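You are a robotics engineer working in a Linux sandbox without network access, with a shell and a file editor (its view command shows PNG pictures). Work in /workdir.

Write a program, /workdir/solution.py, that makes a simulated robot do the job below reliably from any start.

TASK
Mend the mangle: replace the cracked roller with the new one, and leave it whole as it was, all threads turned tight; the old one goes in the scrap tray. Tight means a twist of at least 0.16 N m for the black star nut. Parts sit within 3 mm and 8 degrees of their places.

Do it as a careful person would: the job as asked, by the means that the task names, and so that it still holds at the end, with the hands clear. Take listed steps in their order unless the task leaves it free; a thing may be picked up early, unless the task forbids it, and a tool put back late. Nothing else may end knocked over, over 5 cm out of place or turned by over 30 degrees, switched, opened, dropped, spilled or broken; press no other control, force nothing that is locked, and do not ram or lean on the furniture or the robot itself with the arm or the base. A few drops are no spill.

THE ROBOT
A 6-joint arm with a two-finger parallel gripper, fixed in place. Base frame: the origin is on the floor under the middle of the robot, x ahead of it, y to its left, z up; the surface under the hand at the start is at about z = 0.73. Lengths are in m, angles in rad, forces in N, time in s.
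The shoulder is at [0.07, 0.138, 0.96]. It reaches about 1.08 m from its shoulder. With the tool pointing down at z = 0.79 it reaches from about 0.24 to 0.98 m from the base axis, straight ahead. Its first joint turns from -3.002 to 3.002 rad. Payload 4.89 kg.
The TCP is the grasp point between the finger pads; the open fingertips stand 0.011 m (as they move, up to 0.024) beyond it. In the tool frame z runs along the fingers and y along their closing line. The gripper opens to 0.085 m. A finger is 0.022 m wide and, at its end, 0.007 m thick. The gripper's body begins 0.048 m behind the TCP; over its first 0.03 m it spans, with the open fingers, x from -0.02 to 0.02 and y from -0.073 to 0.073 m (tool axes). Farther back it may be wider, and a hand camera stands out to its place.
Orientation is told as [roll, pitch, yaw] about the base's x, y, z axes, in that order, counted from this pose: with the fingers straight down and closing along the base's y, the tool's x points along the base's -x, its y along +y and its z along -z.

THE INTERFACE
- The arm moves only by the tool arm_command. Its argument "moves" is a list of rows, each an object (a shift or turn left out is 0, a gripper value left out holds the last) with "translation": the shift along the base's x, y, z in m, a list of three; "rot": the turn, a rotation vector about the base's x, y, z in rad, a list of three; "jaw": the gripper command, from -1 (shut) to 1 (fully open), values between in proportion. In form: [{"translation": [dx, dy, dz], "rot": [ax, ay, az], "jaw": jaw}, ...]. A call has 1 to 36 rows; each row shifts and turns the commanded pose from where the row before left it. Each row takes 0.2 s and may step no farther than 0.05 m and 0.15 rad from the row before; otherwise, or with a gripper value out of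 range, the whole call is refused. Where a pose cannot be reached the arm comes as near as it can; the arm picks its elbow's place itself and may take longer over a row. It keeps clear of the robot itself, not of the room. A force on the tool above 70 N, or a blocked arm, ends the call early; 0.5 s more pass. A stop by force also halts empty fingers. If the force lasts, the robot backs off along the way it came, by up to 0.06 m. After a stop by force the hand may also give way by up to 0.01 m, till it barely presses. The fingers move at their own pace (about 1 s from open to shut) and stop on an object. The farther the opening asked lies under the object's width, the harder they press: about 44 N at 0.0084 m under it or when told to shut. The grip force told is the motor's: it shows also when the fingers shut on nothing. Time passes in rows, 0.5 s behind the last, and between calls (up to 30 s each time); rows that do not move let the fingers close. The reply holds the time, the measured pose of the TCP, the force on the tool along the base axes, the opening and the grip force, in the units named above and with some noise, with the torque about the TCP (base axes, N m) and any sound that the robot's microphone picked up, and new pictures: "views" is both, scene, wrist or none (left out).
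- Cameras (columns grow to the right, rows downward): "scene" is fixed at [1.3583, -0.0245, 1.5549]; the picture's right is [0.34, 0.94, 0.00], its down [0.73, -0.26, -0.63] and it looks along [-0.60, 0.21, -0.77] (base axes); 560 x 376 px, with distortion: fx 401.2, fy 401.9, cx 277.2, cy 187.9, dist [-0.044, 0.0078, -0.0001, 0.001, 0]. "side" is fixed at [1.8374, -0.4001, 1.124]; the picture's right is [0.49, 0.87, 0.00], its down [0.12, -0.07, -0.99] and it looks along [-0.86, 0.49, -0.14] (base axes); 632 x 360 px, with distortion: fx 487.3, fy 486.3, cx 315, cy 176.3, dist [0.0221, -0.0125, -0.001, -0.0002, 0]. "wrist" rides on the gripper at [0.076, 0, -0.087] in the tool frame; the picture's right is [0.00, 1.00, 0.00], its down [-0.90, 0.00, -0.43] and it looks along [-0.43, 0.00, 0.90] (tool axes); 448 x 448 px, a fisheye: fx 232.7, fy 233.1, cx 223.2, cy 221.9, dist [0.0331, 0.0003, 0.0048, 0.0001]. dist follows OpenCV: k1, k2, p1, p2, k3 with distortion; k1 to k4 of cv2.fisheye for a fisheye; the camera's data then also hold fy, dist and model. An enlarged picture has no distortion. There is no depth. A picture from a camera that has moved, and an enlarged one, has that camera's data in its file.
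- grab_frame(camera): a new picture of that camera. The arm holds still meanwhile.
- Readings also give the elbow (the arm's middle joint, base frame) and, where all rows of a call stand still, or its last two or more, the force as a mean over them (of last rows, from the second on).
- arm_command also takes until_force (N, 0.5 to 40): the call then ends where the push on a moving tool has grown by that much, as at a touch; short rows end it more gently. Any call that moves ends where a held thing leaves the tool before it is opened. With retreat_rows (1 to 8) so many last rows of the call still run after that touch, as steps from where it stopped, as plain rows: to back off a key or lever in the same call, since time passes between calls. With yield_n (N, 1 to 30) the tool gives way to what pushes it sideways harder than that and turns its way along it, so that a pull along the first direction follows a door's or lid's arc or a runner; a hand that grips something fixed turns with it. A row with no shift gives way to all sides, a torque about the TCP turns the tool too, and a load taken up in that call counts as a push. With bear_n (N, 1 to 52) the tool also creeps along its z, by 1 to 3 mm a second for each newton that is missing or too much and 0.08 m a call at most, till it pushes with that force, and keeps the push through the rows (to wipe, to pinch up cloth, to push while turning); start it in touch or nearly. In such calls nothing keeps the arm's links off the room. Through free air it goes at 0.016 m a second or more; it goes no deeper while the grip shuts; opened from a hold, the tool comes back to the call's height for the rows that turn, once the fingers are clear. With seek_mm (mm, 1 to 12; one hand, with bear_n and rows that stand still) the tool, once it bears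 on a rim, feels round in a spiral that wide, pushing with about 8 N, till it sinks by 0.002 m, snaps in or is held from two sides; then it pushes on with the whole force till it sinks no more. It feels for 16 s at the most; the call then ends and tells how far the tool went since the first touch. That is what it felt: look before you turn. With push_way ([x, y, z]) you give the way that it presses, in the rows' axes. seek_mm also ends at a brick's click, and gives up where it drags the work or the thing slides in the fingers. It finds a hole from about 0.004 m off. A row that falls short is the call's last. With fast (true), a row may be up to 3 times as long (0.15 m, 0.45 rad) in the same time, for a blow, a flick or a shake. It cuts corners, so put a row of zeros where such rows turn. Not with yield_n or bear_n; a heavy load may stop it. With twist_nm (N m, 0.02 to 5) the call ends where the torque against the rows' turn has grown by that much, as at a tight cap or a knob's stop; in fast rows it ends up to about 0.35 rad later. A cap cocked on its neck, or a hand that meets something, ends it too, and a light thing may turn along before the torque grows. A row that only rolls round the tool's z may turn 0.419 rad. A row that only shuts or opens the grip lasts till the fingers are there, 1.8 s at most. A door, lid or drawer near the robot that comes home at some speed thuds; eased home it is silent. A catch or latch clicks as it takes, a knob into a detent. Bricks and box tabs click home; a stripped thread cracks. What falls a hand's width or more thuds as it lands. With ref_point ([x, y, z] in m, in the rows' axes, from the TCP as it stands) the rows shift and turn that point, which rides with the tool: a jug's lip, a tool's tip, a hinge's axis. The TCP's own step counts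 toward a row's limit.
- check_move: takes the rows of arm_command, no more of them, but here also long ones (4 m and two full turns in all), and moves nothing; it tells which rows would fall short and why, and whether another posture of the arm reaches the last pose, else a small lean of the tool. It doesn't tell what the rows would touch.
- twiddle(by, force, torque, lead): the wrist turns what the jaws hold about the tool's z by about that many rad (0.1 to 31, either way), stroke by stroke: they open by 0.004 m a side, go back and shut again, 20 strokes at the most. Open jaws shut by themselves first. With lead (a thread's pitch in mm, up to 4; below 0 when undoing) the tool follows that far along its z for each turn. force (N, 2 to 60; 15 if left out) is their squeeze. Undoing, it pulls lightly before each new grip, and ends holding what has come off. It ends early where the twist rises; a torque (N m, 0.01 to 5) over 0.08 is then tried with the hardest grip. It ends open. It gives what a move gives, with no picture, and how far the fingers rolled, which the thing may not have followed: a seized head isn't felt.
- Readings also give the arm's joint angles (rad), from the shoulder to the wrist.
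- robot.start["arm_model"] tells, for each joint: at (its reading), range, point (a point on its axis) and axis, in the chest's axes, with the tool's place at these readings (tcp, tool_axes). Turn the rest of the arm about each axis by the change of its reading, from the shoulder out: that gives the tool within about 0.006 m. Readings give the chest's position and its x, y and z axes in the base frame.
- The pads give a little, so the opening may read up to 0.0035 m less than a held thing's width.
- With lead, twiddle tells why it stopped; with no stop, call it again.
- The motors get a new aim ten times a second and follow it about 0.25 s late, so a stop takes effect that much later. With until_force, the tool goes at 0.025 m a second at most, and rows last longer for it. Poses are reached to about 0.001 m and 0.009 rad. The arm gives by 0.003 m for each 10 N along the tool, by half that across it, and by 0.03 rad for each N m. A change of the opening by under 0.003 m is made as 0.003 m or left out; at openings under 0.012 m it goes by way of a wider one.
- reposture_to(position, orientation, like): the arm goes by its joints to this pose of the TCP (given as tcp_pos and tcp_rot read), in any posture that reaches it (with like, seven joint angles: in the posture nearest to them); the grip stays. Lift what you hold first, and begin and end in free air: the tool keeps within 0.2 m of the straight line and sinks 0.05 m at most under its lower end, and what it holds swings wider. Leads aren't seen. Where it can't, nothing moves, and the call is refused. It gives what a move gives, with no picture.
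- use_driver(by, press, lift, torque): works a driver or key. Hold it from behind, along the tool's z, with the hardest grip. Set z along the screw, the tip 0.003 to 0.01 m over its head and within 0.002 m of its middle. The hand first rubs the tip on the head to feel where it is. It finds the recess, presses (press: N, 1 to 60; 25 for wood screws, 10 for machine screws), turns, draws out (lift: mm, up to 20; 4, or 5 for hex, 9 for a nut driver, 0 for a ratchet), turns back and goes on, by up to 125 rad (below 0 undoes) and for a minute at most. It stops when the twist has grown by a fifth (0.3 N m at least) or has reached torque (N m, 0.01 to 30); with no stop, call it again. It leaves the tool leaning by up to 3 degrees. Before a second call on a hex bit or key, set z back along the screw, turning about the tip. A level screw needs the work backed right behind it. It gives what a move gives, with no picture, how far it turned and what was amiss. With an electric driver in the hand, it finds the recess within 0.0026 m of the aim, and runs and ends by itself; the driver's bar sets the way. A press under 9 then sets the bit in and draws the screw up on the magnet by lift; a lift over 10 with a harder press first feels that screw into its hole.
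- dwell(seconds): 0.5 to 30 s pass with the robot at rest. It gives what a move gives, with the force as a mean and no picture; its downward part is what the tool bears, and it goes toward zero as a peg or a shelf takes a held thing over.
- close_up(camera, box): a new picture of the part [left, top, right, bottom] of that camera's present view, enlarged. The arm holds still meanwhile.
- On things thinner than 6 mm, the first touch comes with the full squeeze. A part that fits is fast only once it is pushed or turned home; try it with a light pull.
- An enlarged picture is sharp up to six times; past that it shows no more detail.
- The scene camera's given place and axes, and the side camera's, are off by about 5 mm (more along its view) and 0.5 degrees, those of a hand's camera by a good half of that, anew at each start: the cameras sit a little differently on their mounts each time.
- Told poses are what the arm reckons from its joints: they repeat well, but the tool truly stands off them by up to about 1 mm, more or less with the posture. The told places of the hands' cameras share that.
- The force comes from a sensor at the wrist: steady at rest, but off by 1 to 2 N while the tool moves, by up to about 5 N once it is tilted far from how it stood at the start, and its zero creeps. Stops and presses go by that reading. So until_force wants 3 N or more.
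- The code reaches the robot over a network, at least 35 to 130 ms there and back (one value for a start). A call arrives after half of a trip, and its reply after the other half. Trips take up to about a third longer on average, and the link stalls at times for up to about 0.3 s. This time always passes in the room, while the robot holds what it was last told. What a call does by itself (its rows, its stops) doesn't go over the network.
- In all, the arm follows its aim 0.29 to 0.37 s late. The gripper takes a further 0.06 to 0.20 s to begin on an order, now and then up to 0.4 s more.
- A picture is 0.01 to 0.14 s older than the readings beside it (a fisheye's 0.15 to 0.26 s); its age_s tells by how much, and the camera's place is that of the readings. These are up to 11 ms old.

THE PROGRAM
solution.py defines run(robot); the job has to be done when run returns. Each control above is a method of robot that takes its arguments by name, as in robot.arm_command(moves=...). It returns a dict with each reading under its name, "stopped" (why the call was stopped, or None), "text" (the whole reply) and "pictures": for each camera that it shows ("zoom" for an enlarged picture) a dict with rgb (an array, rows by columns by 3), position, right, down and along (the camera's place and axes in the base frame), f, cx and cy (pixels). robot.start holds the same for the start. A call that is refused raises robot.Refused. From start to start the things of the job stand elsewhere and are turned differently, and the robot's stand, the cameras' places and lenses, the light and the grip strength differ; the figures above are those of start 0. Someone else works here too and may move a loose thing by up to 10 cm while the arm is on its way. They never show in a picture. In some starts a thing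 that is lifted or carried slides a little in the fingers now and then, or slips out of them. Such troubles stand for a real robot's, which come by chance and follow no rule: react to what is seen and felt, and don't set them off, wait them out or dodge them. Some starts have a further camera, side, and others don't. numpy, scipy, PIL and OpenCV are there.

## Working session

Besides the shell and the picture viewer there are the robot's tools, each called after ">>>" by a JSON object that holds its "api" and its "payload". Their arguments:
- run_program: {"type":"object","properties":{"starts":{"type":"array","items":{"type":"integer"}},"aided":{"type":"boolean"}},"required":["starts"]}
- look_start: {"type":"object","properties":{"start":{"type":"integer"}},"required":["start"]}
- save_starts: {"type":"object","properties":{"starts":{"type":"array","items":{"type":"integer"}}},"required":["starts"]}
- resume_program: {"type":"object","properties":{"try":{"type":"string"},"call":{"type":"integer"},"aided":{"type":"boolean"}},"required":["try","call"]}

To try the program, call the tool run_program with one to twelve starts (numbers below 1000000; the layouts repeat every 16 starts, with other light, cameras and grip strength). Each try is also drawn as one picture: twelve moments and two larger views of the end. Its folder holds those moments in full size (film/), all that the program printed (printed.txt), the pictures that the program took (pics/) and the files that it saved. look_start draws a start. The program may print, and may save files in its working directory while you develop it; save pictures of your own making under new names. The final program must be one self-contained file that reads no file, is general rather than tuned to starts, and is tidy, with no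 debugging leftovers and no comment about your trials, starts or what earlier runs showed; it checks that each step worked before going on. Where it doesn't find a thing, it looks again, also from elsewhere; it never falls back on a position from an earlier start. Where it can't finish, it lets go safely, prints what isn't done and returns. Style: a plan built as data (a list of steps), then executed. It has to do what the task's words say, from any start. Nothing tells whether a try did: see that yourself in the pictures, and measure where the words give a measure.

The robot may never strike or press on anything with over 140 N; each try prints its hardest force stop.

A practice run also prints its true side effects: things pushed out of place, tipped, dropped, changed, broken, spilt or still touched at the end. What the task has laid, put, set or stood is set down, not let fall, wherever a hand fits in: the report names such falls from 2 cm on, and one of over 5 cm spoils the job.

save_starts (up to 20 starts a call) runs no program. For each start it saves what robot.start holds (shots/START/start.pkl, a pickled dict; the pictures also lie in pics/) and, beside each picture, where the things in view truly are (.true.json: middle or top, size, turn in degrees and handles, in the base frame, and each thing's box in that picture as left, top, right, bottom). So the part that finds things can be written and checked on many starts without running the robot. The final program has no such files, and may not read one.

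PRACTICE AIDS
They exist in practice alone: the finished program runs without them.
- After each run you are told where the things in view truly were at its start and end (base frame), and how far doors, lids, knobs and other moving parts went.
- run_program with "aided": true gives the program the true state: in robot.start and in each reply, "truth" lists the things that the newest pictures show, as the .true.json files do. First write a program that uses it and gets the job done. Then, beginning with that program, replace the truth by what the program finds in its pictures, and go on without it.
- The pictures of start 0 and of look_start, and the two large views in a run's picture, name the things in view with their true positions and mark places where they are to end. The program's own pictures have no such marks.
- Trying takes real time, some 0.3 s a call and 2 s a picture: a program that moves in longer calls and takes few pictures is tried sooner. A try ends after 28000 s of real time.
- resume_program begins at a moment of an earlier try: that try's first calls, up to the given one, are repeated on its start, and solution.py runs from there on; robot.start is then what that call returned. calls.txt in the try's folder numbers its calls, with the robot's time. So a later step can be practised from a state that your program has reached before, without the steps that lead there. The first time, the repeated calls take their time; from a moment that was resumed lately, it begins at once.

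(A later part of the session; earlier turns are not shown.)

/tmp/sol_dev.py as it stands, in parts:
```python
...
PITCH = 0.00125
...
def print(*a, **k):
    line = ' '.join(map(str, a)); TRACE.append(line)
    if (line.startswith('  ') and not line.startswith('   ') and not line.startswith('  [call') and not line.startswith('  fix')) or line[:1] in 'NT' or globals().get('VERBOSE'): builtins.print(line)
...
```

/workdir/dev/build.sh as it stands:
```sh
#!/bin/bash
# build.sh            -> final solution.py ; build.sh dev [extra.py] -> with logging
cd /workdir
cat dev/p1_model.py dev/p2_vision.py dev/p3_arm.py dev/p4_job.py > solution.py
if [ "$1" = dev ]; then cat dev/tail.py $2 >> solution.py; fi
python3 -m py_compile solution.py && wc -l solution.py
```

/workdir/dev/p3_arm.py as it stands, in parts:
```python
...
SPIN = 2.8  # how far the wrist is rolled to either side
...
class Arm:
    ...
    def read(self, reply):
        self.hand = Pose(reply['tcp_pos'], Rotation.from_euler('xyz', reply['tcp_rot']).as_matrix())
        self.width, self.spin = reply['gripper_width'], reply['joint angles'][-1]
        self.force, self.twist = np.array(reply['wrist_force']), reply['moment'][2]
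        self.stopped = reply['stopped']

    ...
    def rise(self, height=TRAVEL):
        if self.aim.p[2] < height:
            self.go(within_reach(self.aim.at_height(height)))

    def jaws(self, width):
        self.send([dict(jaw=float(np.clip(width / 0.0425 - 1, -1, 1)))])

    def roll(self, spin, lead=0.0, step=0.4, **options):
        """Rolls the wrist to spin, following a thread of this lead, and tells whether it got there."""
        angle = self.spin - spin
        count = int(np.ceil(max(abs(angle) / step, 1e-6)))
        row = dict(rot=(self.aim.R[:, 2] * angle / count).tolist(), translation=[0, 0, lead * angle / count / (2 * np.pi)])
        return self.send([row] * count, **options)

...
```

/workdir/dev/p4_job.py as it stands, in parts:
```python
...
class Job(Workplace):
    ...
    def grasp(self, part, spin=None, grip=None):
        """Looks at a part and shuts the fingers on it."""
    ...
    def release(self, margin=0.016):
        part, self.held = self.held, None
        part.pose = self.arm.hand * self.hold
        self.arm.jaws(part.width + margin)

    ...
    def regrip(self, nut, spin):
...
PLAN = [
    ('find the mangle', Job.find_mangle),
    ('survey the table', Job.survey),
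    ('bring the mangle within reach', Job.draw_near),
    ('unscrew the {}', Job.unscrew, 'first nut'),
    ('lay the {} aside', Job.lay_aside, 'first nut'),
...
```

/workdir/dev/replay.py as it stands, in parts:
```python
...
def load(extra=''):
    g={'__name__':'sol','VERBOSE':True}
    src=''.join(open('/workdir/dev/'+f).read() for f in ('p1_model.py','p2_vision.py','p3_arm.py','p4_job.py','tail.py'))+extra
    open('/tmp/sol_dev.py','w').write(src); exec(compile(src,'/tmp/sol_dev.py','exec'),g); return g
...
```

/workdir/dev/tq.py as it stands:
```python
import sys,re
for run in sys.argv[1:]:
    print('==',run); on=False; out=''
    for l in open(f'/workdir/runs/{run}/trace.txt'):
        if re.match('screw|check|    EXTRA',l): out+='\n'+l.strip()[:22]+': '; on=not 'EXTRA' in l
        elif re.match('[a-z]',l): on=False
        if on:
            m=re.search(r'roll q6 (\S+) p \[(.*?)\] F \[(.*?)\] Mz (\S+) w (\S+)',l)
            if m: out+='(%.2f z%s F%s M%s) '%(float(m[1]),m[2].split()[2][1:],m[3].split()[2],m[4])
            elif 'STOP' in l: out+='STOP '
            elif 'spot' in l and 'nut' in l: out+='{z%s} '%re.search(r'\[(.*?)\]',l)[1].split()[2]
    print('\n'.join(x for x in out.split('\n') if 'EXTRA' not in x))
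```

```bash
cd /workdir; awk '/EXTRA/{f=1} f' runs/012_start18/trace.txt | head -42 | cut -c1-130; python3 - <<'E'
import pickle
log=pickle.load(open('/workdir/runs/012_start18/log.pkl','rb'))
print({k:v for k,v in log[-30][2].items() if k!='truth'})
for n,k,r in log:
    t=[t for t in r.get('truth') or [] if t['name']=='black star nut']
    if t: last=t
print(last)
E
grep -i -m3 "nut\|thread\|tight" runs/012_start18/calls.txt; tail -3 runs/012_start18/calls.txt
```

```text
    EXTRA breakaway first nut
      #474 roll q6 -0.003 p [676.1 206.4 861.5] F [0.8 4.6 0.4] Mz -0.23 w 28.7
      #475 roll q6 -0.009 p [676.1 206.4 861.5] F [1.  2.7 0.4] Mz -0.39 w 28.7
      #476 roll q6 -0.017 p [676.1 206.4 861.5] F [-0.6  5.5  0.8] Mz -0.34 w 28.7
      #477 roll q6 -0.024 p [676.1 206.4 861.5] F [0.5 4.9 0.4] Mz -0.30 w 28.7
      #478 roll q6 -0.031 p [676.1 206.4 861.5] F [-0.2  5.7  0.4] Mz -0.27 w 29.2
      #479 roll q6 -0.044 p [676.1 206.4 861.4] F [0.2 4.8 0.5] Mz -0.36 w 29.2
      #480 roll q6 -0.052 p [676.1 206.4 861.4] F [0.8 3.2 0.6] Mz -0.40 w 29.2
      #481 roll q6 -0.063 p [676.1 206.4 861.4] F [0.  3.4 0.6] Mz -0.40 w 29.2
      #482 roll q6 -0.082 p [676.1 206.4 861.4] F [0.4 4.  0.7] Mz -0.05 w 29.2
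      #483 roll q6 -0.099 p [676.1 206.5 861.4] F [0.4 3.8 1.1] Mz -0.04 w 29.2
      #484 roll q6 -0.192 p [676.1 206.5 861.4] F [-0.6  6.   1.2] Mz -0.01 w 29.2
      #485 roll q6 -0.295 p [676.  206.5 861.4] F [0.4 3.6 0. ] Mz -0.06 w 29.2
      #486 roll q6 -0.394 p [676.  206.6 861.4] F [1.4 3.3 0. ] Mz -0.06 w 29.2
      #487 roll q6 -0.494 p [676.  206.6 861.4] F [-1.7  3.9  0.9] Mz -0.05 w 29.2
      #488 roll q6 -0.592 p [675.9 206.7 861.4] F [-2.1  5.8  1.4] Mz -0.06 w 29.2
      #489 roll q6 -0.696 p [675.9 206.7 861.5] F [-1.3  5.   0.9] Mz -0.06 w 29.2
      #490 roll q6 -0.796 p [675.8 206.8 861.5] F [-2.5  4.2  0.6] Mz -0.06 w 29.2
      #491 roll q6 -0.897 p [675.8 206.8 861.5] F [-1.7  5.7 -0.1] Mz -0.06 w 29.2
      #492 roll q6 -0.997 p [675.7 206.8 861.5] F [-1.8  5.4  1.4] Mz -0.05 w 29.2
      #493 roll q6 -1.093 p [675.7 206.8 861.5] F [-1.4  5.2  0.1] Mz -0.05 w 29.2
      #494 roll q6 -1.197 p [675.6 206.7 861.4] F [-1.6  4.6  0.7] Mz -0.06 w 29.2
      #495 roll q6 -1.293 p [675.6 206.7 861.4] F [-1.9  5.4  1.1] Mz -0.05 w 29.2
      #496 roll q6 -1.396 p [675.5 206.7 861.4] F [-2.   6.   1.4] Mz -0.02 w 29.2
      #497 roll q6 -1.497 p [675.5 206.7 861.4] F [-1.1  4.8  0.9] Mz -0.02 w 29.2
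      #498 roll q6 -1.593 p [675.4 206.6 861.4] F [-1.8  5.6  1.2] Mz -0.02 w 29.2
    EXTRA tighten on
      #499 roll q6 -1.504 p [675.4 206.6 861.4] F [-1.   4.7  0.8] Mz 0.13 w 29.2
      #500 roll q6 -1.419 p [675.4 205.7 861.5] F [-3.9  2.1  1.1] Mz 0.57 w 29.2
      #501 roll q6 -1.314 p [675.2 205.2 861.6] F [-4.6 -0.9  0.2] Mz 0.51 w 29.6
      #502 roll q6 -1.211 p [675.2 205.5 861.5] F [-4.2 -0.8  1.4] Mz 0.38 w 29.9
      #503 roll q6 -1.108 p [675.3 205.9 861.2] F [-3.8  0.4  1. ] Mz 0.30 w 29.6
      #504 roll q6 -1.005 p [675.  205.5 861.2] F [-4.1  1.2  1.2] Mz 0.22 w 29.2
      #505 roll q6 -0.915 p [675.2 205.9 861.2] F [-3.   1.8  1. ] Mz 0.55 w 29.2
      #506 roll q6 -0.813 p [675.3 206.  861.2] F [-3.6  1.9  0.6] Mz 0.55 w 29.6
      #507 roll q6 -0.710 p [675.2 206.  861.1] F [-4.3  1.1  0.9] Mz 0.45 w 29.9
      #508 roll q6 -0.609 p [675.5 206.3 861.2] F [-3.   2.7  0.5] Mz 0.31 w 29.6
      #509 roll q6 -0.503 p [676.  206.6 861.2] F [-2.6  3.4  0.4] Mz 0.16 w 29.2
      #510 roll q6 -0.415 p [675.6 206.2 861.2] F [-4.1  4.1  0.6] Mz 0.45 w 28.7
      #511 roll q6 -0.316 p [676.2 206.6 861.2] F [-2.8  1.3  0.2] Mz 0.56 w 29.6
      #512 roll q6 -0.213 p [675.5 206.2 861.2] F [-1.2  3.1  0.7] Mz 0.47 w 29.6
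      #513 roll q6 -0.110 p [676.3 206.4 861.2] F [0.5 4.1 0.1] Mz 0.32 w 29.6
{'stopped': None, 't': 1017.6, 'tcp_pos': [0.8148, 0.0113, 0.8632], 'tcp_rot': [0.003, 0.002, -1.262], 'wrist_force': [2.7, 6.7, -0.4], 'moment': [0.06, -0.15, 0.36], 'gripper_width': 0.0296, 'grasp_force': 37.3, 'joint angles': [-0.164, 0.744, 0.0, 1.269, 2.016, 1.567, 1.098], 'elbow': [0.3449, -0.0399, 1.2729], "joints allow a turn about the tool's z of": [1.92, -4.014], 'chest position': [0.0, 0.0, 0.9602], 'chest axes': [[1.0, 0.0001, -0.0001], [-0.0001, 1.0, -0.0001], [0.0001, 0.0001, 1.0]], 'pictures': {}}
[{'name': 'black star nut', 'centre': [0.675, 0.207, 0.845], 'size': [0.03, 0.03, 0.016], 'yaw': 106.0, 'tilt': 0, 'foot_top_z': [0.837, 0.854]}, {'name': 'black star nut', 'centre': [0.815, 0.011, 0.845], 'size': [0.03, 0.03, 0.016], 'yaw': -60.0, 'tilt': 0, 'foot_top_z': [0.837, 0.853]}]
640 1051.4 s arm_command
641 1053.2 s arm_command
642 1054.4 s arm_command
```

```bash
cd /workdir; for s in 18 19 20 21 22 25; do awk '/^unscrew/{f=1;n=0;printf "\n"} f&&/roll q6/&&n<3{n++; printf "%s | ", $0}' runs/012_start$s/trace.txt | sed 's/  */ /g; s/p \[[^]]*\]//g' | cut -c1-200; done
```

```text
 #40 roll q6 -2.805  F [ 0.9 1.3 -1.6] Mz -0.02 w 29.6 | #45 roll q6 -2.796  F [ 0. -0.3 -0.8] Mz -0.02 w 29.9 | #50 roll q6 -2.806  F [ 0.6 0.2 -0.3] Mz -0.03 w 29.6 | 
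 #90 roll q6 -2.803  F [ 1.2 2.4 -0.2] Mz -0.02 w 29.6 | #95 roll q6 -2.798  F [-2.3 2.7 0.2] Mz -0.02 w 29.2 | #100 roll q6 -2.800  F [ 0.7 2.6 -0.9] Mz -0.02 w 29.6 | 

 #40 roll q6 -2.803  F [-0.5 -0.8 -0.7] Mz 0.01 w 29.1 | #45 roll q6 -2.801  F [ 1.7 -3.4 -0.8] Mz -0.03 w 29.7 | #50 roll q6 -2.800  F [-0.2 -0.4 0. ] Mz -0.03 w 30.0 | 
 #90 roll q6 -2.805  F [-2.6 2.4 -0.2] Mz -0.06 w 29.7 | #95 roll q6 -2.801  F [-0.4 2.8 0.5] Mz -0.05 w 30.0 | #100 roll q6 -2.805  F [-2.8 2.1 0.3] Mz -0.06 w 29.7 | 

 #25 roll q6 -2.808  F [ 0.5 3.3 -0.9] Mz -0.04 w 29.6 | #30 roll q6 -2.803  F [-2.9 2.3 0.4] Mz -0.02 w 29.2 | #35 roll q6 -2.803  F [-0.4 3.5 0. ] Mz 0.00 w 30.0 | 
 #75 roll q6 -2.806  F [ 0. -0.1 -2. ] Mz -0.01 w 29.2 | #80 roll q6 -2.801  F [0. 0.1 0.5] Mz -0.03 w 30.0 | #85 roll q6 -2.800  F [ 0. 0.1 -0.1] Mz -0.01 w 29.6 | 

 #25 roll q6 -2.803  F [ 0.7 -3.4 0.2] Mz -0.03 w 29.4 | #30 roll q6 -2.805  F [ 1.2 -2. -0.5] Mz -0.03 w 30.1 | #35 roll q6 -2.800  F [ 0.9 -2.4 0. ] Mz -0.04 w 29.4 | 
 #75 roll q6 -2.800  F [-0.2 0.7 0.3] Mz -0.03 w 29.4 | #80 roll q6 -2.794  F [ 0. 1.1 -0.3] Mz -0.03 w 30.1 | #85 roll q6 -2.801  F [0.1 1.1 0.1] Mz -0.03 w 29.4 | 

 #25 roll q6 -2.805  F [ 3.3 -0.9 -0.8] Mz -0.02 w 29.7 | #30 roll q6 -2.794  F [ 2.5 -1.1 -0.4] Mz -0.03 w 28.8 | #35 roll q6 -2.793  F [ 1.8 -1.1 -1.1] Mz -0.03 w 29.7 | 
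 #75 roll q6 -2.793  F [-0.3 -0.6 0.2] Mz -0.02 w 29.9 | #80 roll q6 -2.800  F [-0.2 -0.9 -0.2] Mz -0.03 w 29.2 | #85 roll q6 -2.806  F [-1.8 1.7 -0.9] Mz -0.04 w 29.7 | 

 #40 roll q6 -2.794  F [-2.2 -2.7 1.2] Mz -0.03 w 29.2 | #45 roll q6 -2.800  F [ 0.4 -3.6 0.4] Mz -0.03 w 29.6 | #50 roll q6 -2.798  F [ 0.6 -3.3 0.2] Mz -0.02 w 30.0 | 
 #90 roll q6 -2.791  F [ 3.4 -2.7 0.2] Mz -0.03 w 29.6 | #95 roll q6 -2.801  F [-0.2 -0.5 0.5] Mz -0.03 w 30.0 | #100 roll q6 -2.798  F [0.6 0.1 0.8] Mz -0.03 w 29.6 | 
```

```bash
cd /workdir
cat > dev/x_exp.py <<'E'
PLAN[3:] = []
A = {}
def P(*a): TRACE.append('X ' + ' '.join(map(str, a)))
def hold(job, nut, spin):
    if job.held is nut: return
    if job.held: job.release(); job.arm.rise()
    job.grasp(nut, spin)
    t = job.robot.truth; P('   truth', [(x['name'][:8], x['foot_top_z'], x['tilt']) for x in t if x['name'][:5] in ('black', 'woode', 'press') and 'centre' in x])
def steps(job, nut, seq, stop=9, tag=''):
    arm = job.arm; hold(job, nut, -2.0 * np.sign(seq[0])); out = []; a0 = A[nut]
    for d in seq:
        if abs(arm.spin + d) > 2.85: job.regrip(nut, -2.7 * np.sign(d)); out.append('R')
        s = arm.spin; arm.roll(s + d, PITCH); A[nut] += arm.spin - s; out.append('%.0f' % (arm.twist * 100))
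        if arm.twist > stop: break
    P(tag, nut.name, '%.2f -> %.2f:' % (a0, A[nut]), ' '.join(out))
    return arm.twist > stop
def to(job, nut, a):
    n = int(np.ceil(abs(a - A[nut]) / 1.0)); steps(job, nut, [(a - A[nut]) / n] * n, tag='fast')
BR = [-0.01] * 12 + [-0.05] * 4 + [-0.2] * 3
def extra(job):
    n1, n2 = job.nuts; A[n1] = A[n2] = 0
    variant = job.home.p[1] > 0 and job.home.p[1] < 0.4
    for nut in (n1, n2):
        steps(job, nut, BR, tag='first break')
        if variant:
            steps(job, nut, [0.1] * 50, 0.25, 'on'); steps(job, nut, BR, tag='break')
        to(job, nut, -6)
    if variant:
        for nut in (n1, n2):
            to(job, nut, -1); steps(job, nut, [0.15] * 60, 0.25, 'alone'); steps(job, nut, [-0.05] * 4, tag='break'); to(job, nut, -6)
        for nut in (n1, n2): to(job, nut, -0.5)
        done = set()
        for k in range(10):
            for nut in (n2, n1):
                if nut not in done and steps(job, nut, [0.1] * 6, 0.25, 'alt'): done.add(nut)
    else:
        for nut in (n1, n2):
            hold(job, nut, 0); job.release(0.008)
            r = job.robot.twiddle(by=16, force=15, torque=0.25, lead=1.25); job.arm.read(r); job.arm.aim = job.arm.hand; P(r['text'][:700])
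            job.arm.jaws(0.048); job.arm.rise()
    for nut in (n1, n2): steps(job, nut, BR, tag='last break')
    job.release(); job.arm.rise()
E
dev/build.sh dev dev/x_exp.py
```

```text
1301 solution.py
```

>>> {"api": "run_program", "payload": {"starts": [2,5,6,14], "aided": true}}

```text
start 2: the program ran to its end; ended at 744 s after 623 calls; force stops 0; side effects: none; picture: runs/013_start2/film.png
truly, at the start (base frame, m): mangle middle [0.758, 0.091, 0.795], turned -54.0 degrees; new roller middle [0.812, 0.298, 0.757], turned -65.0 degrees; pressure block middle [0.69, 0.187, 0.813], turned -54.0 degrees; pressure block middle [0.8, 0.032, 0.812], turned -54.0 degrees; wooden spring bar middle [0.746, 0.11, 0.832], turned -54.0 degrees; black star nut middle [0.676, 0.207, 0.846], turned -54.0 degrees; black star nut middle [0.815, 0.012, 0.846], turned -54.0 degrees; cracked roller middle [0.745, 0.109, 0.79], turned -54.0 degrees; scrap tray top [0.459, 0.462, 0.734], turned -27.0 degrees
truly, at the end (base frame, m): mangle middle [0.758, 0.091, 0.795], turned -55.0 degrees; new roller middle [0.812, 0.298, 0.757], turned -65.0 degrees; pressure block middle [0.691, 0.187, 0.813], turned -54.0 degrees; pressure block middle [0.801, 0.032, 0.812], turned -55.0 degrees; wooden spring bar middle [0.746, 0.11, 0.832], turned -55.0 degrees; black star nut middle [0.676, 0.207, 0.846], turned -131.0 degrees; black star nut middle [0.815, 0.012, 0.846], turned -163.0 degrees; cracked roller middle [0.745, 0.108, 0.79], turned -55.0 degrees; scrap tray top [0.459, 0.462, 0.734], turned -27.0 degrees; roller cradle middle [0.812, 0.298, 0.739], turned -65.0 degrees
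The mangle is mended.
  [end call 623, t 744, real 1503]

start 5: the program ran to its end; ended at 750 s after 636 calls; force stops 0; side effects: none; picture: runs/013_start5/film.png
truly, at the start (base frame, m): mangle middle [0.787, 0.152, 0.795], turned 0.0 degrees; new roller middle [0.882, 0.385, 0.757], turned -31.0 degrees; pressure block middle [0.669, 0.151, 0.813], turned 0.0 degrees; pressure block middle [0.859, 0.152, 0.812], turned 0.0 degrees; wooden spring bar middle [0.764, 0.152, 0.832], turned 0.0 degrees; black star nut middle [0.644, 0.151, 0.846], turned 0.0 degrees; black star nut middle [0.884, 0.152, 0.846], turned 0.0 degrees; cracked roller middle [0.764, 0.151, 0.79], turned 0.0 degrees; scrap tray top [0.51, 0.52, 0.734], turned -57.0 degrees
truly, at the end (base frame, m): mangle middle [0.787, 0.152, 0.795], turned 0.0 degrees; new roller middle [0.882, 0.385, 0.757], turned -31.0 degrees; pressure block middle [0.67, 0.152, 0.813], turned 1.0 degrees; pressure block middle [0.86, 0.153, 0.812], turned 0.0 degrees; wooden spring bar middle [0.764, 0.152, 0.832], turned 0.0 degrees; black star nut middle [0.644, 0.151, 0.846], turned -76.0 degrees; black star nut middle [0.884, 0.152, 0.846], turned -77.0 degrees; cracked roller middle [0.765, 0.151, 0.79], turned 0.0 degrees; scrap tray top [0.51, 0.52, 0.734], turned -57.0 degrees; roller cradle middle [0.882, 0.385, 0.739], turned -31.0 degrees; mangle leaflet middle [1.021, 0.547, 0.863], turned -48.0 degrees
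The mangle is mended.
  [end call 636, t 750, real 1520]

start 6: the program ran to its end; ended at 344 s after 171 calls; force stops 0; side effects: none; picture: runs/013_start6/film.png
truly, at the start (base frame, m): mangle middle [0.498, 0.638, 0.795], turned 32.0 degrees; new roller middle [0.472, 0.83, 0.757], turned 3.0 degrees; pressure block middle [0.399, 0.575, 0.813], turned 32.0 degrees; pressure block middle [0.56, 0.676, 0.812], turned 32.0 degrees; wooden spring bar middle [0.479, 0.627, 0.832], turned 32.0 degrees; black star nut middle [0.378, 0.562, 0.846], turned 32.0 degrees; black star nut middle [0.581, 0.69, 0.846], turned 32.0 degrees; cracked roller middle [0.479, 0.625, 0.79], turned 32.0 degrees; scrap tray top [0.138, 0.714, 0.734], turned -20.0 degrees
truly, at the end (base frame, m): mangle middle [0.498, 0.638, 0.795], turned 32.0 degrees; new roller middle [0.472, 0.83, 0.757], turned 3.0 degrees; pressure block middle [0.399, 0.575, 0.813], turned 32.0 degrees; pressure block middle [0.56, 0.676, 0.812], turned 32.0 degrees; wooden spring bar middle [0.48, 0.625, 0.831], turned 32.0 degrees; black star nut middle [0.378, 0.562, 0.846], turned -5.0 degrees; black star nut middle [0.581, 0.69, 0.845], turned -37.0 degrees; cracked roller middle [0.48, 0.625, 0.79], turned 32.0 degrees; scrap tray top [0.138, 0.714, 0.734], turned -20.0 degrees; roller cradle middle [0.472, 0.83, 0.739], turned 3.0 degrees; mangle leaflet middle [0.495, 1.046, 0.863], turned -4.0 degrees
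truly, parts that move: airer winch crank turns from 0 (shut) to 1440 (open) degrees: 0 at the start, 0 to 0 on the way, 0 at the end
The mangle is mended.
  [end call 171, t 344, real 619]

start 14: the program ran to its end; ended at 330 s after 171 calls; force stops 0; side effects: none; picture: runs/013_start14/film.png
truly, at the start (base frame, m): mangle middle [0.476, -0.637, 0.795], turned -74.0 degrees; new roller middle [0.678, -0.54, 0.757], turned -82.0 degrees; pressure block middle [0.442, -0.524, 0.813], turned -74.0 degrees; pressure block middle [0.496, -0.706, 0.812], turned -74.0 degrees; wooden spring bar middle [0.47, -0.615, 0.832], turned -74.0 degrees; black star nut middle [0.435, -0.5, 0.846], turned -74.0 degrees; black star nut middle [0.503, -0.73, 0.846], turned -74.0 degrees; cracked roller middle [0.469, -0.615, 0.79], turned -74.0 degrees; scrap tray top [0.553, -0.214, 0.734], turned -105.0 degrees; scrap tray middle [0.553, -0.214, 0.745], turned -105.0 degrees
truly, at the end (base frame, m): mangle middle [0.476, -0.637, 0.795], turned -74.0 degrees; new roller middle [0.678, -0.54, 0.757], turned -82.0 degrees; pressure block middle [0.442, -0.524, 0.813], turned -74.0 degrees; pressure block middle [0.496, -0.706, 0.812], turned -74.0 degrees; wooden spring bar middle [0.468, -0.615, 0.831], turned -73.0 degrees; black star nut middle [0.435, -0.5, 0.846], turned -112.0 degrees; black star nut middle [0.503, -0.73, 0.845], turned -143.0 degrees; cracked roller middle [0.469, -0.615, 0.79], turned -74.0 degrees; scrap tray top [0.553, -0.214, 0.734], turned -105.0 degrees; roller cradle middle [0.678, -0.54, 0.739], turned -82.0 degrees
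The mangle is mended.
  [end call 171, t 330, real 613]
```

```bash
cd /workdir; for s in 2 5 6 14; do echo "== $s"; grep "^X" runs/013_start$s/trace.txt | grep -v "X    truth" | cut -c3-700; done
```

```text
== 2
first break first nut 0.00 -> -0.92: -2 0 -3 -4 -1 -2 -2 0 -2 -2 -1 -2 -3 -3 -2 -2 -2 -3 -3
on first nut -0.92 -> 4.07: 3 4 4 3 4 3 5 4 3 2 2 4 2 2 4 -1 3 R 1 4 2 1 3 5 1 3 3 1 2 3 2 2 3 2 2 4 3 3 2 3 4 4 2 4 3 3 4 1 3 4 2
break first nut 4.07 -> 3.16: -5 -6 -21 -11 -6 -21 -1 -19 -3 -17 -15 -26 -4 -3 -3 -2 -4 -2 -2
fast first nut 3.16 -> -6.02: -4 -1 R 0 -3 -3 -3 -5 1 R 0 -3
first break second nut 0.00 -> -0.92: -19 -2 0 -2 -2 -3 -3 -2 -2 -1 -1 -2 -2 -1 -3 -2 -2 0 -2
on second nut -0.92 -> 4.09: 3 5 4 1 2 2 4 3 4 2 1 5 5 3 4 3 2 R 4 3 3 2 3 2 3 4 3 3 2 1 3 3 2 2 3 2 5 4 2 3 2 1 3 4 4 4 3 4 3 3 3
break second nut 4.09 -> 3.17: -17 -23 -25 -24 -19 -19 -19 -12 -17 -5 -7 -12 -2 -1 -2 -3 -3 -1 0
fast second nut 3.17 -> -5.99: 2 0 R 2 -2 3 0 0 -3 R 2 -3
fast first nut -6.02 -> -1.00: 5 4 6 4 4 R 5
alone first nut -1.00 -> 2.28: 5 4 4 5 5 5 4 4 5 3 5 4 5 3 4 3 3 5 5 4 18 60
break first nut 2.28 -> 2.10: -9 -26 -1 -3
fast first nut 2.10 -> -6.00: -2 -2 -2 -1 R -2 -2 -2 -2 -3
fast second nut -5.99 -> -1.00: 5 5 4 5 R 4
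alone second nut -1.00 -> 3.49: 4 3 3 3 3 3 1 2 4 4 4 4 4 5 4 3 4 3 3 4 2 4 4 4 4 3 3 4 3 28
break second nut 3.49 -> 3.30: -19 -11 -10 -2
fast second nut 3.30 -> -6.01: -1 -1 -2 -2 -3 R -1 -2 -2 -2 -1
fast first nut -6.00 -> -0.50: 5 5 6 6 5 R 1
fast second nut -6.01 -> -0.50: 4 4 5 7 5 R 5
alt second nut -0.50 -> 0.10: 4 4 5 5 5 4
alt first nut -0.50 -> 0.10: 5 5 3 5 4 6
alt second nut 0.10 -> 0.69: 5 4 4 4 5 3
alt first nut 0.10 -> 0.70: 6 5 5 4 5 5
alt second nut 0.69 -> 1.29: 5 3 2 2 3 5
alt first nut 0.70 -> 1.30: 4 5 5 5 4 2
alt second nut 1.29 -> 1.89: 4 5 4 4 4 6
alt first nut 1.30 -> 1.89: 4 4 4 3 4 3
alt second nut 1.89 -> 2.48: 5 4 5 4 4 2
alt first nut 1.89 -> 2.38: 4 3 4 3 44
alt second nut 2.48 -> 2.56: 28
last break first nut 2.38 -> 1.46: -19 -30 0 -3 -3 -2 -2 -3 -2 -2 -1 -2 -2 -1 -4 -1 -3 0 1
last break second nut 2.56 -> 1.65: -16 -3 -2 -1 -3 -2 0 -2 -2 -2 -3 -1 -2 -1 -2 -1 -1 -3 -2
== 5
first break first nut 0.00 -> -0.91: -1 -1 -1 -1 -1 0 -1 0 0 -2 -1 0 -1 0 -1 -1 -1 0 -1
on first nut -0.91 -> 4.08: 5 5 3 5 5 5 5 4 4 5 5 4 5 5 5 5 6 R 0 4 2 3 3 4 3 4 3 3 3 4 3 4 3 3 4 3 4 3 3 3 3 5 3 3 5 3 4 4 4 4 4
break first nut 4.08 -> 3.16: -1 -2 -2 -3 -2 -3 -3 0 -3 -2 -3 -3 -3 -5 -4 -3 -3 -3 -4
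fast first nut 3.16 -> -6.00: -3 -2 R -3 -3 3 -5 -3 -4 R 4 -4
first break second nut 0.00 -> -0.92: -2 -3 -2 -2 -3 -2 -3 -2 -2 -3 -3 -3 -2 -2 -4 -3 -4 -3 -3
on second nut -0.92 -> 4.07: 3 3 4 3 2 3 4 2 3 3 3 3 3 4 3 4 3 R 2 2 2 2 2 1 2 2 2 2 1 2 2 2 3 3 1 1 2 3 3 2 2 3 3 2 3 2 3 3 2 2 33
break second nut 4.07 -> 3.16: 3 -19 -3 -3 -3 -3 -3 -3 -3 -3 -3 -4 -3 -5 -3 -3 -3 -3 -3
fast second nut 3.16 -> -6.01: 3 -4 R -3 -4 -4 -4 -3 -4 R -5 -4
fast first nut -6.00 -> -0.99: 3 1 2 1 3 R 1
alone first nut -0.99 -> 2.28: 1 1 2 2 2 2 2 3 2 1 1 2 1 1 2 1 2 3 2 1 20 65
break first nut 2.28 -> 2.11: -29 -4 -4 -4
fast first nut 2.11 -> -6.01: -3 -4 -3 -4 R -3 -4 -4 -5 -5
fast second nut -6.01 -> -0.99: 5 3 1 2 1 R 3
alone second nut -0.99 -> 3.94: 3 2 2 3 3 2 3 4 2 3 1 2 2 1 3 2 1 2 2 3 2 1 1 1 1 1 0 2 2 2 1 R 7 29
break second nut 3.94 -> 3.75: -32 -31 -5 -4
fast second nut 3.75 -> -6.00: R -3 -5 -3 -4 -5 R -6 -4 -5 -6 -4
fast first nut -6.01 -> -0.49: 4 3 2 2 2 R 3
fast second nut -6.00 -> -0.49: 3 4 2 3 2 R 2
alt second nut -0.49 -> 0.11: 2 2 4 3 2 3
alt first nut -0.49 -> 0.11: 2 3 3 3 3 2
alt second nut 0.11 -> 0.70: 2 1 4 3 4 3
alt first nut 0.11 -> 0.71: 3 4 3 2 3 4
alt second nut 0.70 -> 1.30: 2 4 4 3 3 3
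alt first nut 0.71 -> 1.30: 4 4 4 3 3 3
alt second nut 1.30 -> 1.90: 2 2 3 4 4 3
alt first nut 1.30 -> 1.90: 2 2 3 2 2 2
alt second nut 1.90 -> 2.50: 2 4 3 3 4 4
alt first nut 1.90 -> 2.48: 1 3 3 2 3 50
alt second nut 2.50 -> 2.58: 51
last break first nut 2.48 -> 1.56: -23 -4 -4 -4 -4 -3 -4 -3 -3 -3 -2 -2 -4 -3 -3 -3 -3 -3 -2
last break second nut 2.58 -> 1.66: -25 -3 -2 -2 -3 -3 -2 -3 -3 -2 -3 -3 -3 -3 -3 -3 -3 -4 -4
== 6
first break first nut 0.00 -> -0.91: -2 -4 -3 -1 -2 -2 -3 -3 -2 -3 -3 -4 -2 -3 -4 -4 -3 -4 -3
fast first nut -0.91 -> -6.00: -2 -4 -2 -2 R -4 -4
first break second nut 0.00 -> -0.92: -4 -4 -5 -4 -5 -4 -2 -4 -4 -2 -3 -5 -4 -3 -2 -2 -3 -3 -3
fast second nut -0.92 -> -5.99: -3 -4 -4 -2 R -3 -3
t: 189.8
t: 278.2
last break first nut -6.00 -> -6.91: -26 -4 -3 -4 -5 -6 -6 -5 -5 -3 -5 -3 -4 -4 -5 -4 -5 -4 -5
last break second nut -5.99 -> -6.91: -4 -5 -4 -7 -4 -7 -4 -7 -6 -8 -5 -9 -7 -11 -14 -11 -9 -9 -7
== 14
first break first nut 0.00 -> -0.93: -1 -1 0 0 0 0 0 -1 -1 -1 -1 -1 -1 -1 -1 -1 -1 -2 -1
fast first nut -0.93 -> -6.00: -2 -2 -1 0 R -3 -3
first break second nut 0.00 -> -0.92: 1 -1 -1 0 -2 -2 -1 -2 -1 -1 -2 -2 -1 -1 -1 -1 -1 -1 -1
fast second nut -0.92 -> -6.00: -2 -4 -2 -2 R -2 -2
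t: 189.1
t: 267.5
last break first nut -6.00 -> -6.91: -14 -13 -19 -22 -27 -28 -2 -4 -4 -3 -3 -4 -4 -4 -2 -3 -3 -4 -3
last break second nut -6.00 -> -6.91: -2 -3 -2 -5 -3 -4 -1 -2 -4 -2 -5 -7 -5 -11 -11 -9 -9 -6 -6
```

```bash
cd /workdir; grep "^X" runs/013_start5/trace.txt | cut -c3-230 | sed 's/\(:\) [-0-9R ]*$/\1/; s/black st/nut/g; s/pressure/blk/g; s/wooden s/bar/g; s/0\.8/8/g; s/[,()'"'"']//g; s/0\.799/799/g' | grep -B1 truth | grep -v "^--" | head -50; python3 - <<'E'
import pickle
for run in ('012_start18','012_start22'):
    log=pickle.load(open(f'/workdir/runs/{run}/log.pkl','rb')); print(run)
    for i,(n,k,r) in enumerate(log):
        if i>300 and r.get('pictures'):
            print(i,[(t['name'][:3],t['foot_top_z'],t['tilt']) for t in r['truth'] if t['name'][:5] in('black','woode') and 'centre' in t and t['centre'][2]>0.8])
E
python3 -c "
import pickle
log=pickle.load(open('/workdir/runs/013_start6/log.pkl','rb'))
for n,k,r in log:
    if n=='twiddle': print({a:b for a,b in r.items() if a not in ('truth','chest axes')})"; grep -A14 "^X t:" runs/013_start6/trace.txt | cut -c1-400 | head -20
```

```text
   truth [blk [799 827] 3 blk [799 826] 3 bar [825 838] 3 nut [838 854] 0 nut [838 854] 0]
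fast first nut 3.16 -> -6.00:
   truth [blk [799 826] 1 blk [799 826] 1 bar [825 838] 1 nut [839 855] 0 nut [838 854] 0]
fast second nut 3.16 -> -6.01:
   truth [blk [799 826] 3 blk [799 826] 3 bar [825 838] 3 nut [839 855] 0 nut [84 856] 0]
fast first nut 2.11 -> -6.01:
   truth [blk [799 826] 3 blk [799 826] 3 bar [825 838] 3 nut [84 856] 0 nut [84 856] 0]
fast second nut 3.75 -> -6.00:
   truth [blk [799 827] 3 blk [0.798 826] 3 bar [825 838] 3 nut [84 856] 0 nut [84 856] 0]
fast first nut -6.01 -> -0.49:
   truth [blk [799 827] 3 blk [0.798 826] 3 bar [825 838] 3 nut [838 854] 0 nut [84 856] 0]
alt second nut -0.49 -> 0.11:
   truth [blk [799 827] 3 blk [0.798 826] 3 bar [825 838] 3 nut [838 854] 0 nut [838 854] 0]
alt first nut -0.49 -> 0.11:
   truth [blk [799 827] 3 blk [0.798 826] 3 bar [825 838] 3 nut [838 854] 0 nut [838 854] 0]
alt second nut 0.11 -> 0.70:
   truth [blk [799 827] 3 blk [0.798 826] 3 bar [825 838] 3 nut [838 854] 0 nut [838 854] 0]
alt first nut 0.11 -> 0.71:
   truth [blk [799 827] 3 blk [0.798 826] 3 bar [825 838] 3 nut [838 854] 0 nut [838 854] 0]
alt second nut 0.70 -> 1.30:
   truth [blk [799 827] 3 blk [0.798 826] 3 bar [825 838] 3 nut [838 854] 0 nut [838 854] 0]
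alt first nut 0.71 -> 1.30:
   truth [blk [799 826] 2 blk [799 826] 2 bar [825 838] 2 nut [838 854] 0 nut [838 854] 0]
alt second nut 1.30 -> 1.90:
   truth [blk [799 826] 2 blk [799 826] 2 bar [825 838] 2 nut [838 854] 0 nut [838 854] 0]
alt first nut 1.30 -> 1.90:
   truth [blk [799 826] 1 blk [799 826] 1 bar [825 838] 1 nut [838 854] 0 nut [838 854] 0]
alt second nut 1.90 -> 2.50:
   truth [blk [799 826] 1 blk [799 826] 1 bar [825 838] 1 nut [838 854] 0 nut [838 854] 0]
alt first nut 1.90 -> 2.48:
   truth [blk [8 826] 1 blk [799 826] 1 bar [825 838] 1 nut [838 854] 0 nut [838 854] 0]
alt second nut 2.50 -> 2.58:
   truth [blk [8 826] 1 blk [799 826] 1 bar [825 838] 1 nut [838 854] 0 nut [838 854] 0]
last break first nut 2.48 -> 1.56:
   truth [blk [799 826] 2 blk [799 826] 2 bar [825 838] 2 nut [838 854] 0 nut [838 854] 0]
012_start18
302 [('woo', [0.825, 0.838], 0), ('bla', [0.846, 0.862], 0)]
305 [('woo', [0.825, 0.838], 0), ('bla', [0.846, 0.862], 0)]
308 [('woo', [0.825, 0.838], 0), ('bla', [0.846, 0.862], 0)]
357 [('woo', [0.825, 0.84], 1), ('bla', [0.837, 0.853], 0)]
360 [('woo', [0.825, 0.84], 1), ('bla', [0.837, 0.853], 0)]
362 [('woo', [0.825, 0.84], 1), ('bla', [0.837, 0.853], 0)]
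368 [('woo', [0.825, 0.84], 1), ('bla', [0.837, 0.853], 0), ('bla', [0.879, 0.895], 0)]
370 [('woo', [0.825, 0.84], 1), ('bla', [0.837, 0.853], 0), ('bla', [0.866, 0.883], 0)]
373 [('woo', [0.825, 0.839], 0), ('bla', [0.837, 0.853], 0), ('bla', [0.846, 0.862], 0)]
376 [('woo', [0.825, 0.839], 0), ('bla', [0.837, 0.853], 0), ('bla', [0.846, 0.862], 0)]
379 [('woo', [0.825, 0.839], 0), ('bla', [0.837, 0.853], 0), ('bla', [0.846, 0.862], 0)]
453 [('woo', [0.825, 0.837], 0), ('bla', [0.837, 0.853], 0), ('bla', [0.837, 0.853], 0)]
456 [('woo', [0.825, 0.837], 0), ('bla', [0.837, 0.853], 0), ('bla', [0.837, 0.853], 0)]
465 [('woo', [0.825, 0.837], 0), ('bla', [0.837, 0.853], 0), ('bla', [0.837, 0.853], 0)]
469 [('woo', [0.825, 0.837], 0), ('bla', [0.837, 0.853], 0), ('bla', [0.837, 0.853], 0)]
557 [('woo', [0.825, 0.837], 0), ('bla', [0.837, 0.853], 0), ('bla', [0.837, 0.853], 0)]
012_start22
343 [('woo', [0.825, 0.839], 0), ('bla', [0.837, 0.853], 0)]
346 [('woo', [0.825, 0.839], 0), ('bla', [0.837, 0.853], 0)]
348 [('woo', [0.825, 0.839], 0), ('bla', [0.837, 0.853], 0)]
354 [('woo', [0.825, 0.839], 0), ('bla', [0.837, 0.853], 0), ('bla', [0.878, 0.894], 0)]
356 [('woo', [0.825, 0.839], 0), ('bla', [0.837, 0.853], 0), ('bla', [0.867, 0.883], 0)]
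359 [('woo', [0.825, 0.839], 0), ('bla', [0.837, 0.853], 0), ('bla', [0.846, 0.862], 0)]
362 [('woo', [0.825, 0.839], 0), ('bla', [0.837, 0.853], 0), ('bla', [0.846, 0.862], 0)]
365 [('woo', [0.825, 0.839], 0), ('bla', [0.837, 0.853], 0), ('bla', [0.846, 0.862], 0)]
442 [('woo', [0.825, 0.837], 0), ('bla', [0.837, 0.853], 0), ('bla', [0.837, 0.853], 0)]
445 [('woo', [0.825, 0.837], 0), ('bla', [0.837, 0.853], 0), ('bla', [0.837, 0.853], 0)]
454 [('woo', [0.825, 0.837], 0), ('bla', [0.837, 0.853], 0), ('bla', [0.837, 0.853], 0)]
458 [('woo', [0.825, 0.837], 0), ('bla', [0.837, 0.853], 0), ('bla', [0.837, 0.853], 0)]
546 [('woo', [0.825, 0.837], 0), ('bla', [0.837, 0.853], 0), ('bla', [0.837, 0.853], 0)]
{'stopped': 'the twist at the wrist rose to the torque asked for', 't': 189.8, 'tcp_pos': [0.3777, 0.562, 0.866], 'tcp_rot': [-0.005, -0.003, 0.274], 'wrist_force': [-0.4, 0.0, 0.4], 'mean force': [-0.18, 0.16, 0.29], 'moment': [-0.01, -0.06, 0.0], 'gripper_width': 0.0451, 'grasp_force': 0.1, 'joint angles': [0.85, 0.513, 0.0, 1.66, 2.173, 1.578, 0.576], 'elbow': [0.193, 0.1609, 1.33], 'chest position': [-0.0, -0.0001, 0.96], 'fingers rolled': 7.627, 'strokes': 5, 'pictures': {}}
{'stopped': 'the twist at the wrist rose to the torque asked for', 't': 278.2, 'tcp_pos': [0.5808, 0.6895, 0.8642], 'tcp_rot': [-0.007, -0.014, 2.377], 'wrist_force': [-0.3, 0.1, 0.1], 'mean force': [-0.43, 0.03, 0.13], 'moment': [-0.05, -0.06, -0.02], 'gripper_width': 0.0451, 'grasp_force': 0.0, 'joint angles': [0.764, 1.038, 0.0, 0.714, 1.756, 1.555, -1.613], 'elbow': [0.3189, 0.258, 1.176], 'chest position': [-0.0, -0.0001, 0.96], 'fingers rolled': 13.875, 'strokes': 9, 'pictures': {}}
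X t: 189.8
tcp_pos: [0.3777, 0.562, 0.866]
tcp_rot: [-0.005, -0.003, 0.274]
wrist_force: [-0.4, 0.0, 0.4]
mean force: [-0.18, 0.16, 0.29]
moment: [-0.01, -0.06, 0.0]
gripper_width: 0.0451
grasp_force: 0.1
joint angles: [0.85, 0.513, 0.0, 1.66, 2.173, 1.578, 0.576]
elbow: [0.193, 0.1609, 1.33]
chest position: [-0.0, -0.0001, 0.96]
chest axes: [[1.0, 0.0, 0.0], [0.0, 1.0, 0.0], [0.0, 0.0, 1.0]]
fingers rolled: 7.627
strokes: 5
stopped: the twist at the wrist rose to the torque asked for
--
X t: 278.2
tcp_pos: [0.5808, 0.6895, 0.8642]
tcp_rot: [-0.007, -0.014, 2.377]
wrist_force: [-0.3, 0.1, 0.1]
```

```bash
cd /workdir
python3 - <<'E'
s=open('/workdir/dev/x_exp.py').read()
s=s[:s.index('def extra')]+'''
def run_in(job, nut):
    arm = job.arm; hold(job, nut, -SPIN); a0 = A[nut]
    for k in range(6):
        if arm.spin > 0: job.regrip(nut, -SPIN)
        s = arm.spin; ok = arm.roll(SPIN, PITCH, 0.16, twist_nm=0.15); A[nut] += arm.spin - s
        if not ok: break
    P('run in', nut.name, '%.2f -> %.2f' % (a0, A[nut]), arm.twist)
    steps(job, nut, [0.05] * 12, 0.3, 'sig')
def out(job, nut, a):
    n = int(np.ceil(abs(a - A[nut]) / 5.5)); steps(job, nut, [(a - A[nut]) / n] * n, tag='out')
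BR = [-0.02] * 7 + [-0.1]
def extra(job):
    n1, n2 = job.nuts; A[n1] = A[n2] = 0
    k = int(np.argmin([abs(job.home.p[1] - y) for y in (0.109, 0.152, 0.626, -0.615, -0.56, 0.183)]))
    for b in np.roll([1.0, 2.0, 3.0, 4.5, 1.5, 2.5], -k)[:3]:
        P('---- back', b)
        out(job, n2, -11); out(job, n1, -11)
        run_in(job, n1); out(job, n1, A[n1] - b); run_in(job, n2); run_in(job, n1)
        steps(job, n1, BR, tag='break'); steps(job, n1, [0.05] * 12, 0.3, 'again'); steps(job, n2, BR, tag='break')
    job.release(); job.arm.rise()
'''
s=s.replace("hold(job, nut, -2.0 * np.sign(seq[0]))","hold(job, nut, -2.75 * np.sign(seq[0]))")
open('/workdir/dev/x_exp.py','w').write(s)
E
dev/build.sh dev dev/x_exp.py
```

```text
1299 solution.py
```

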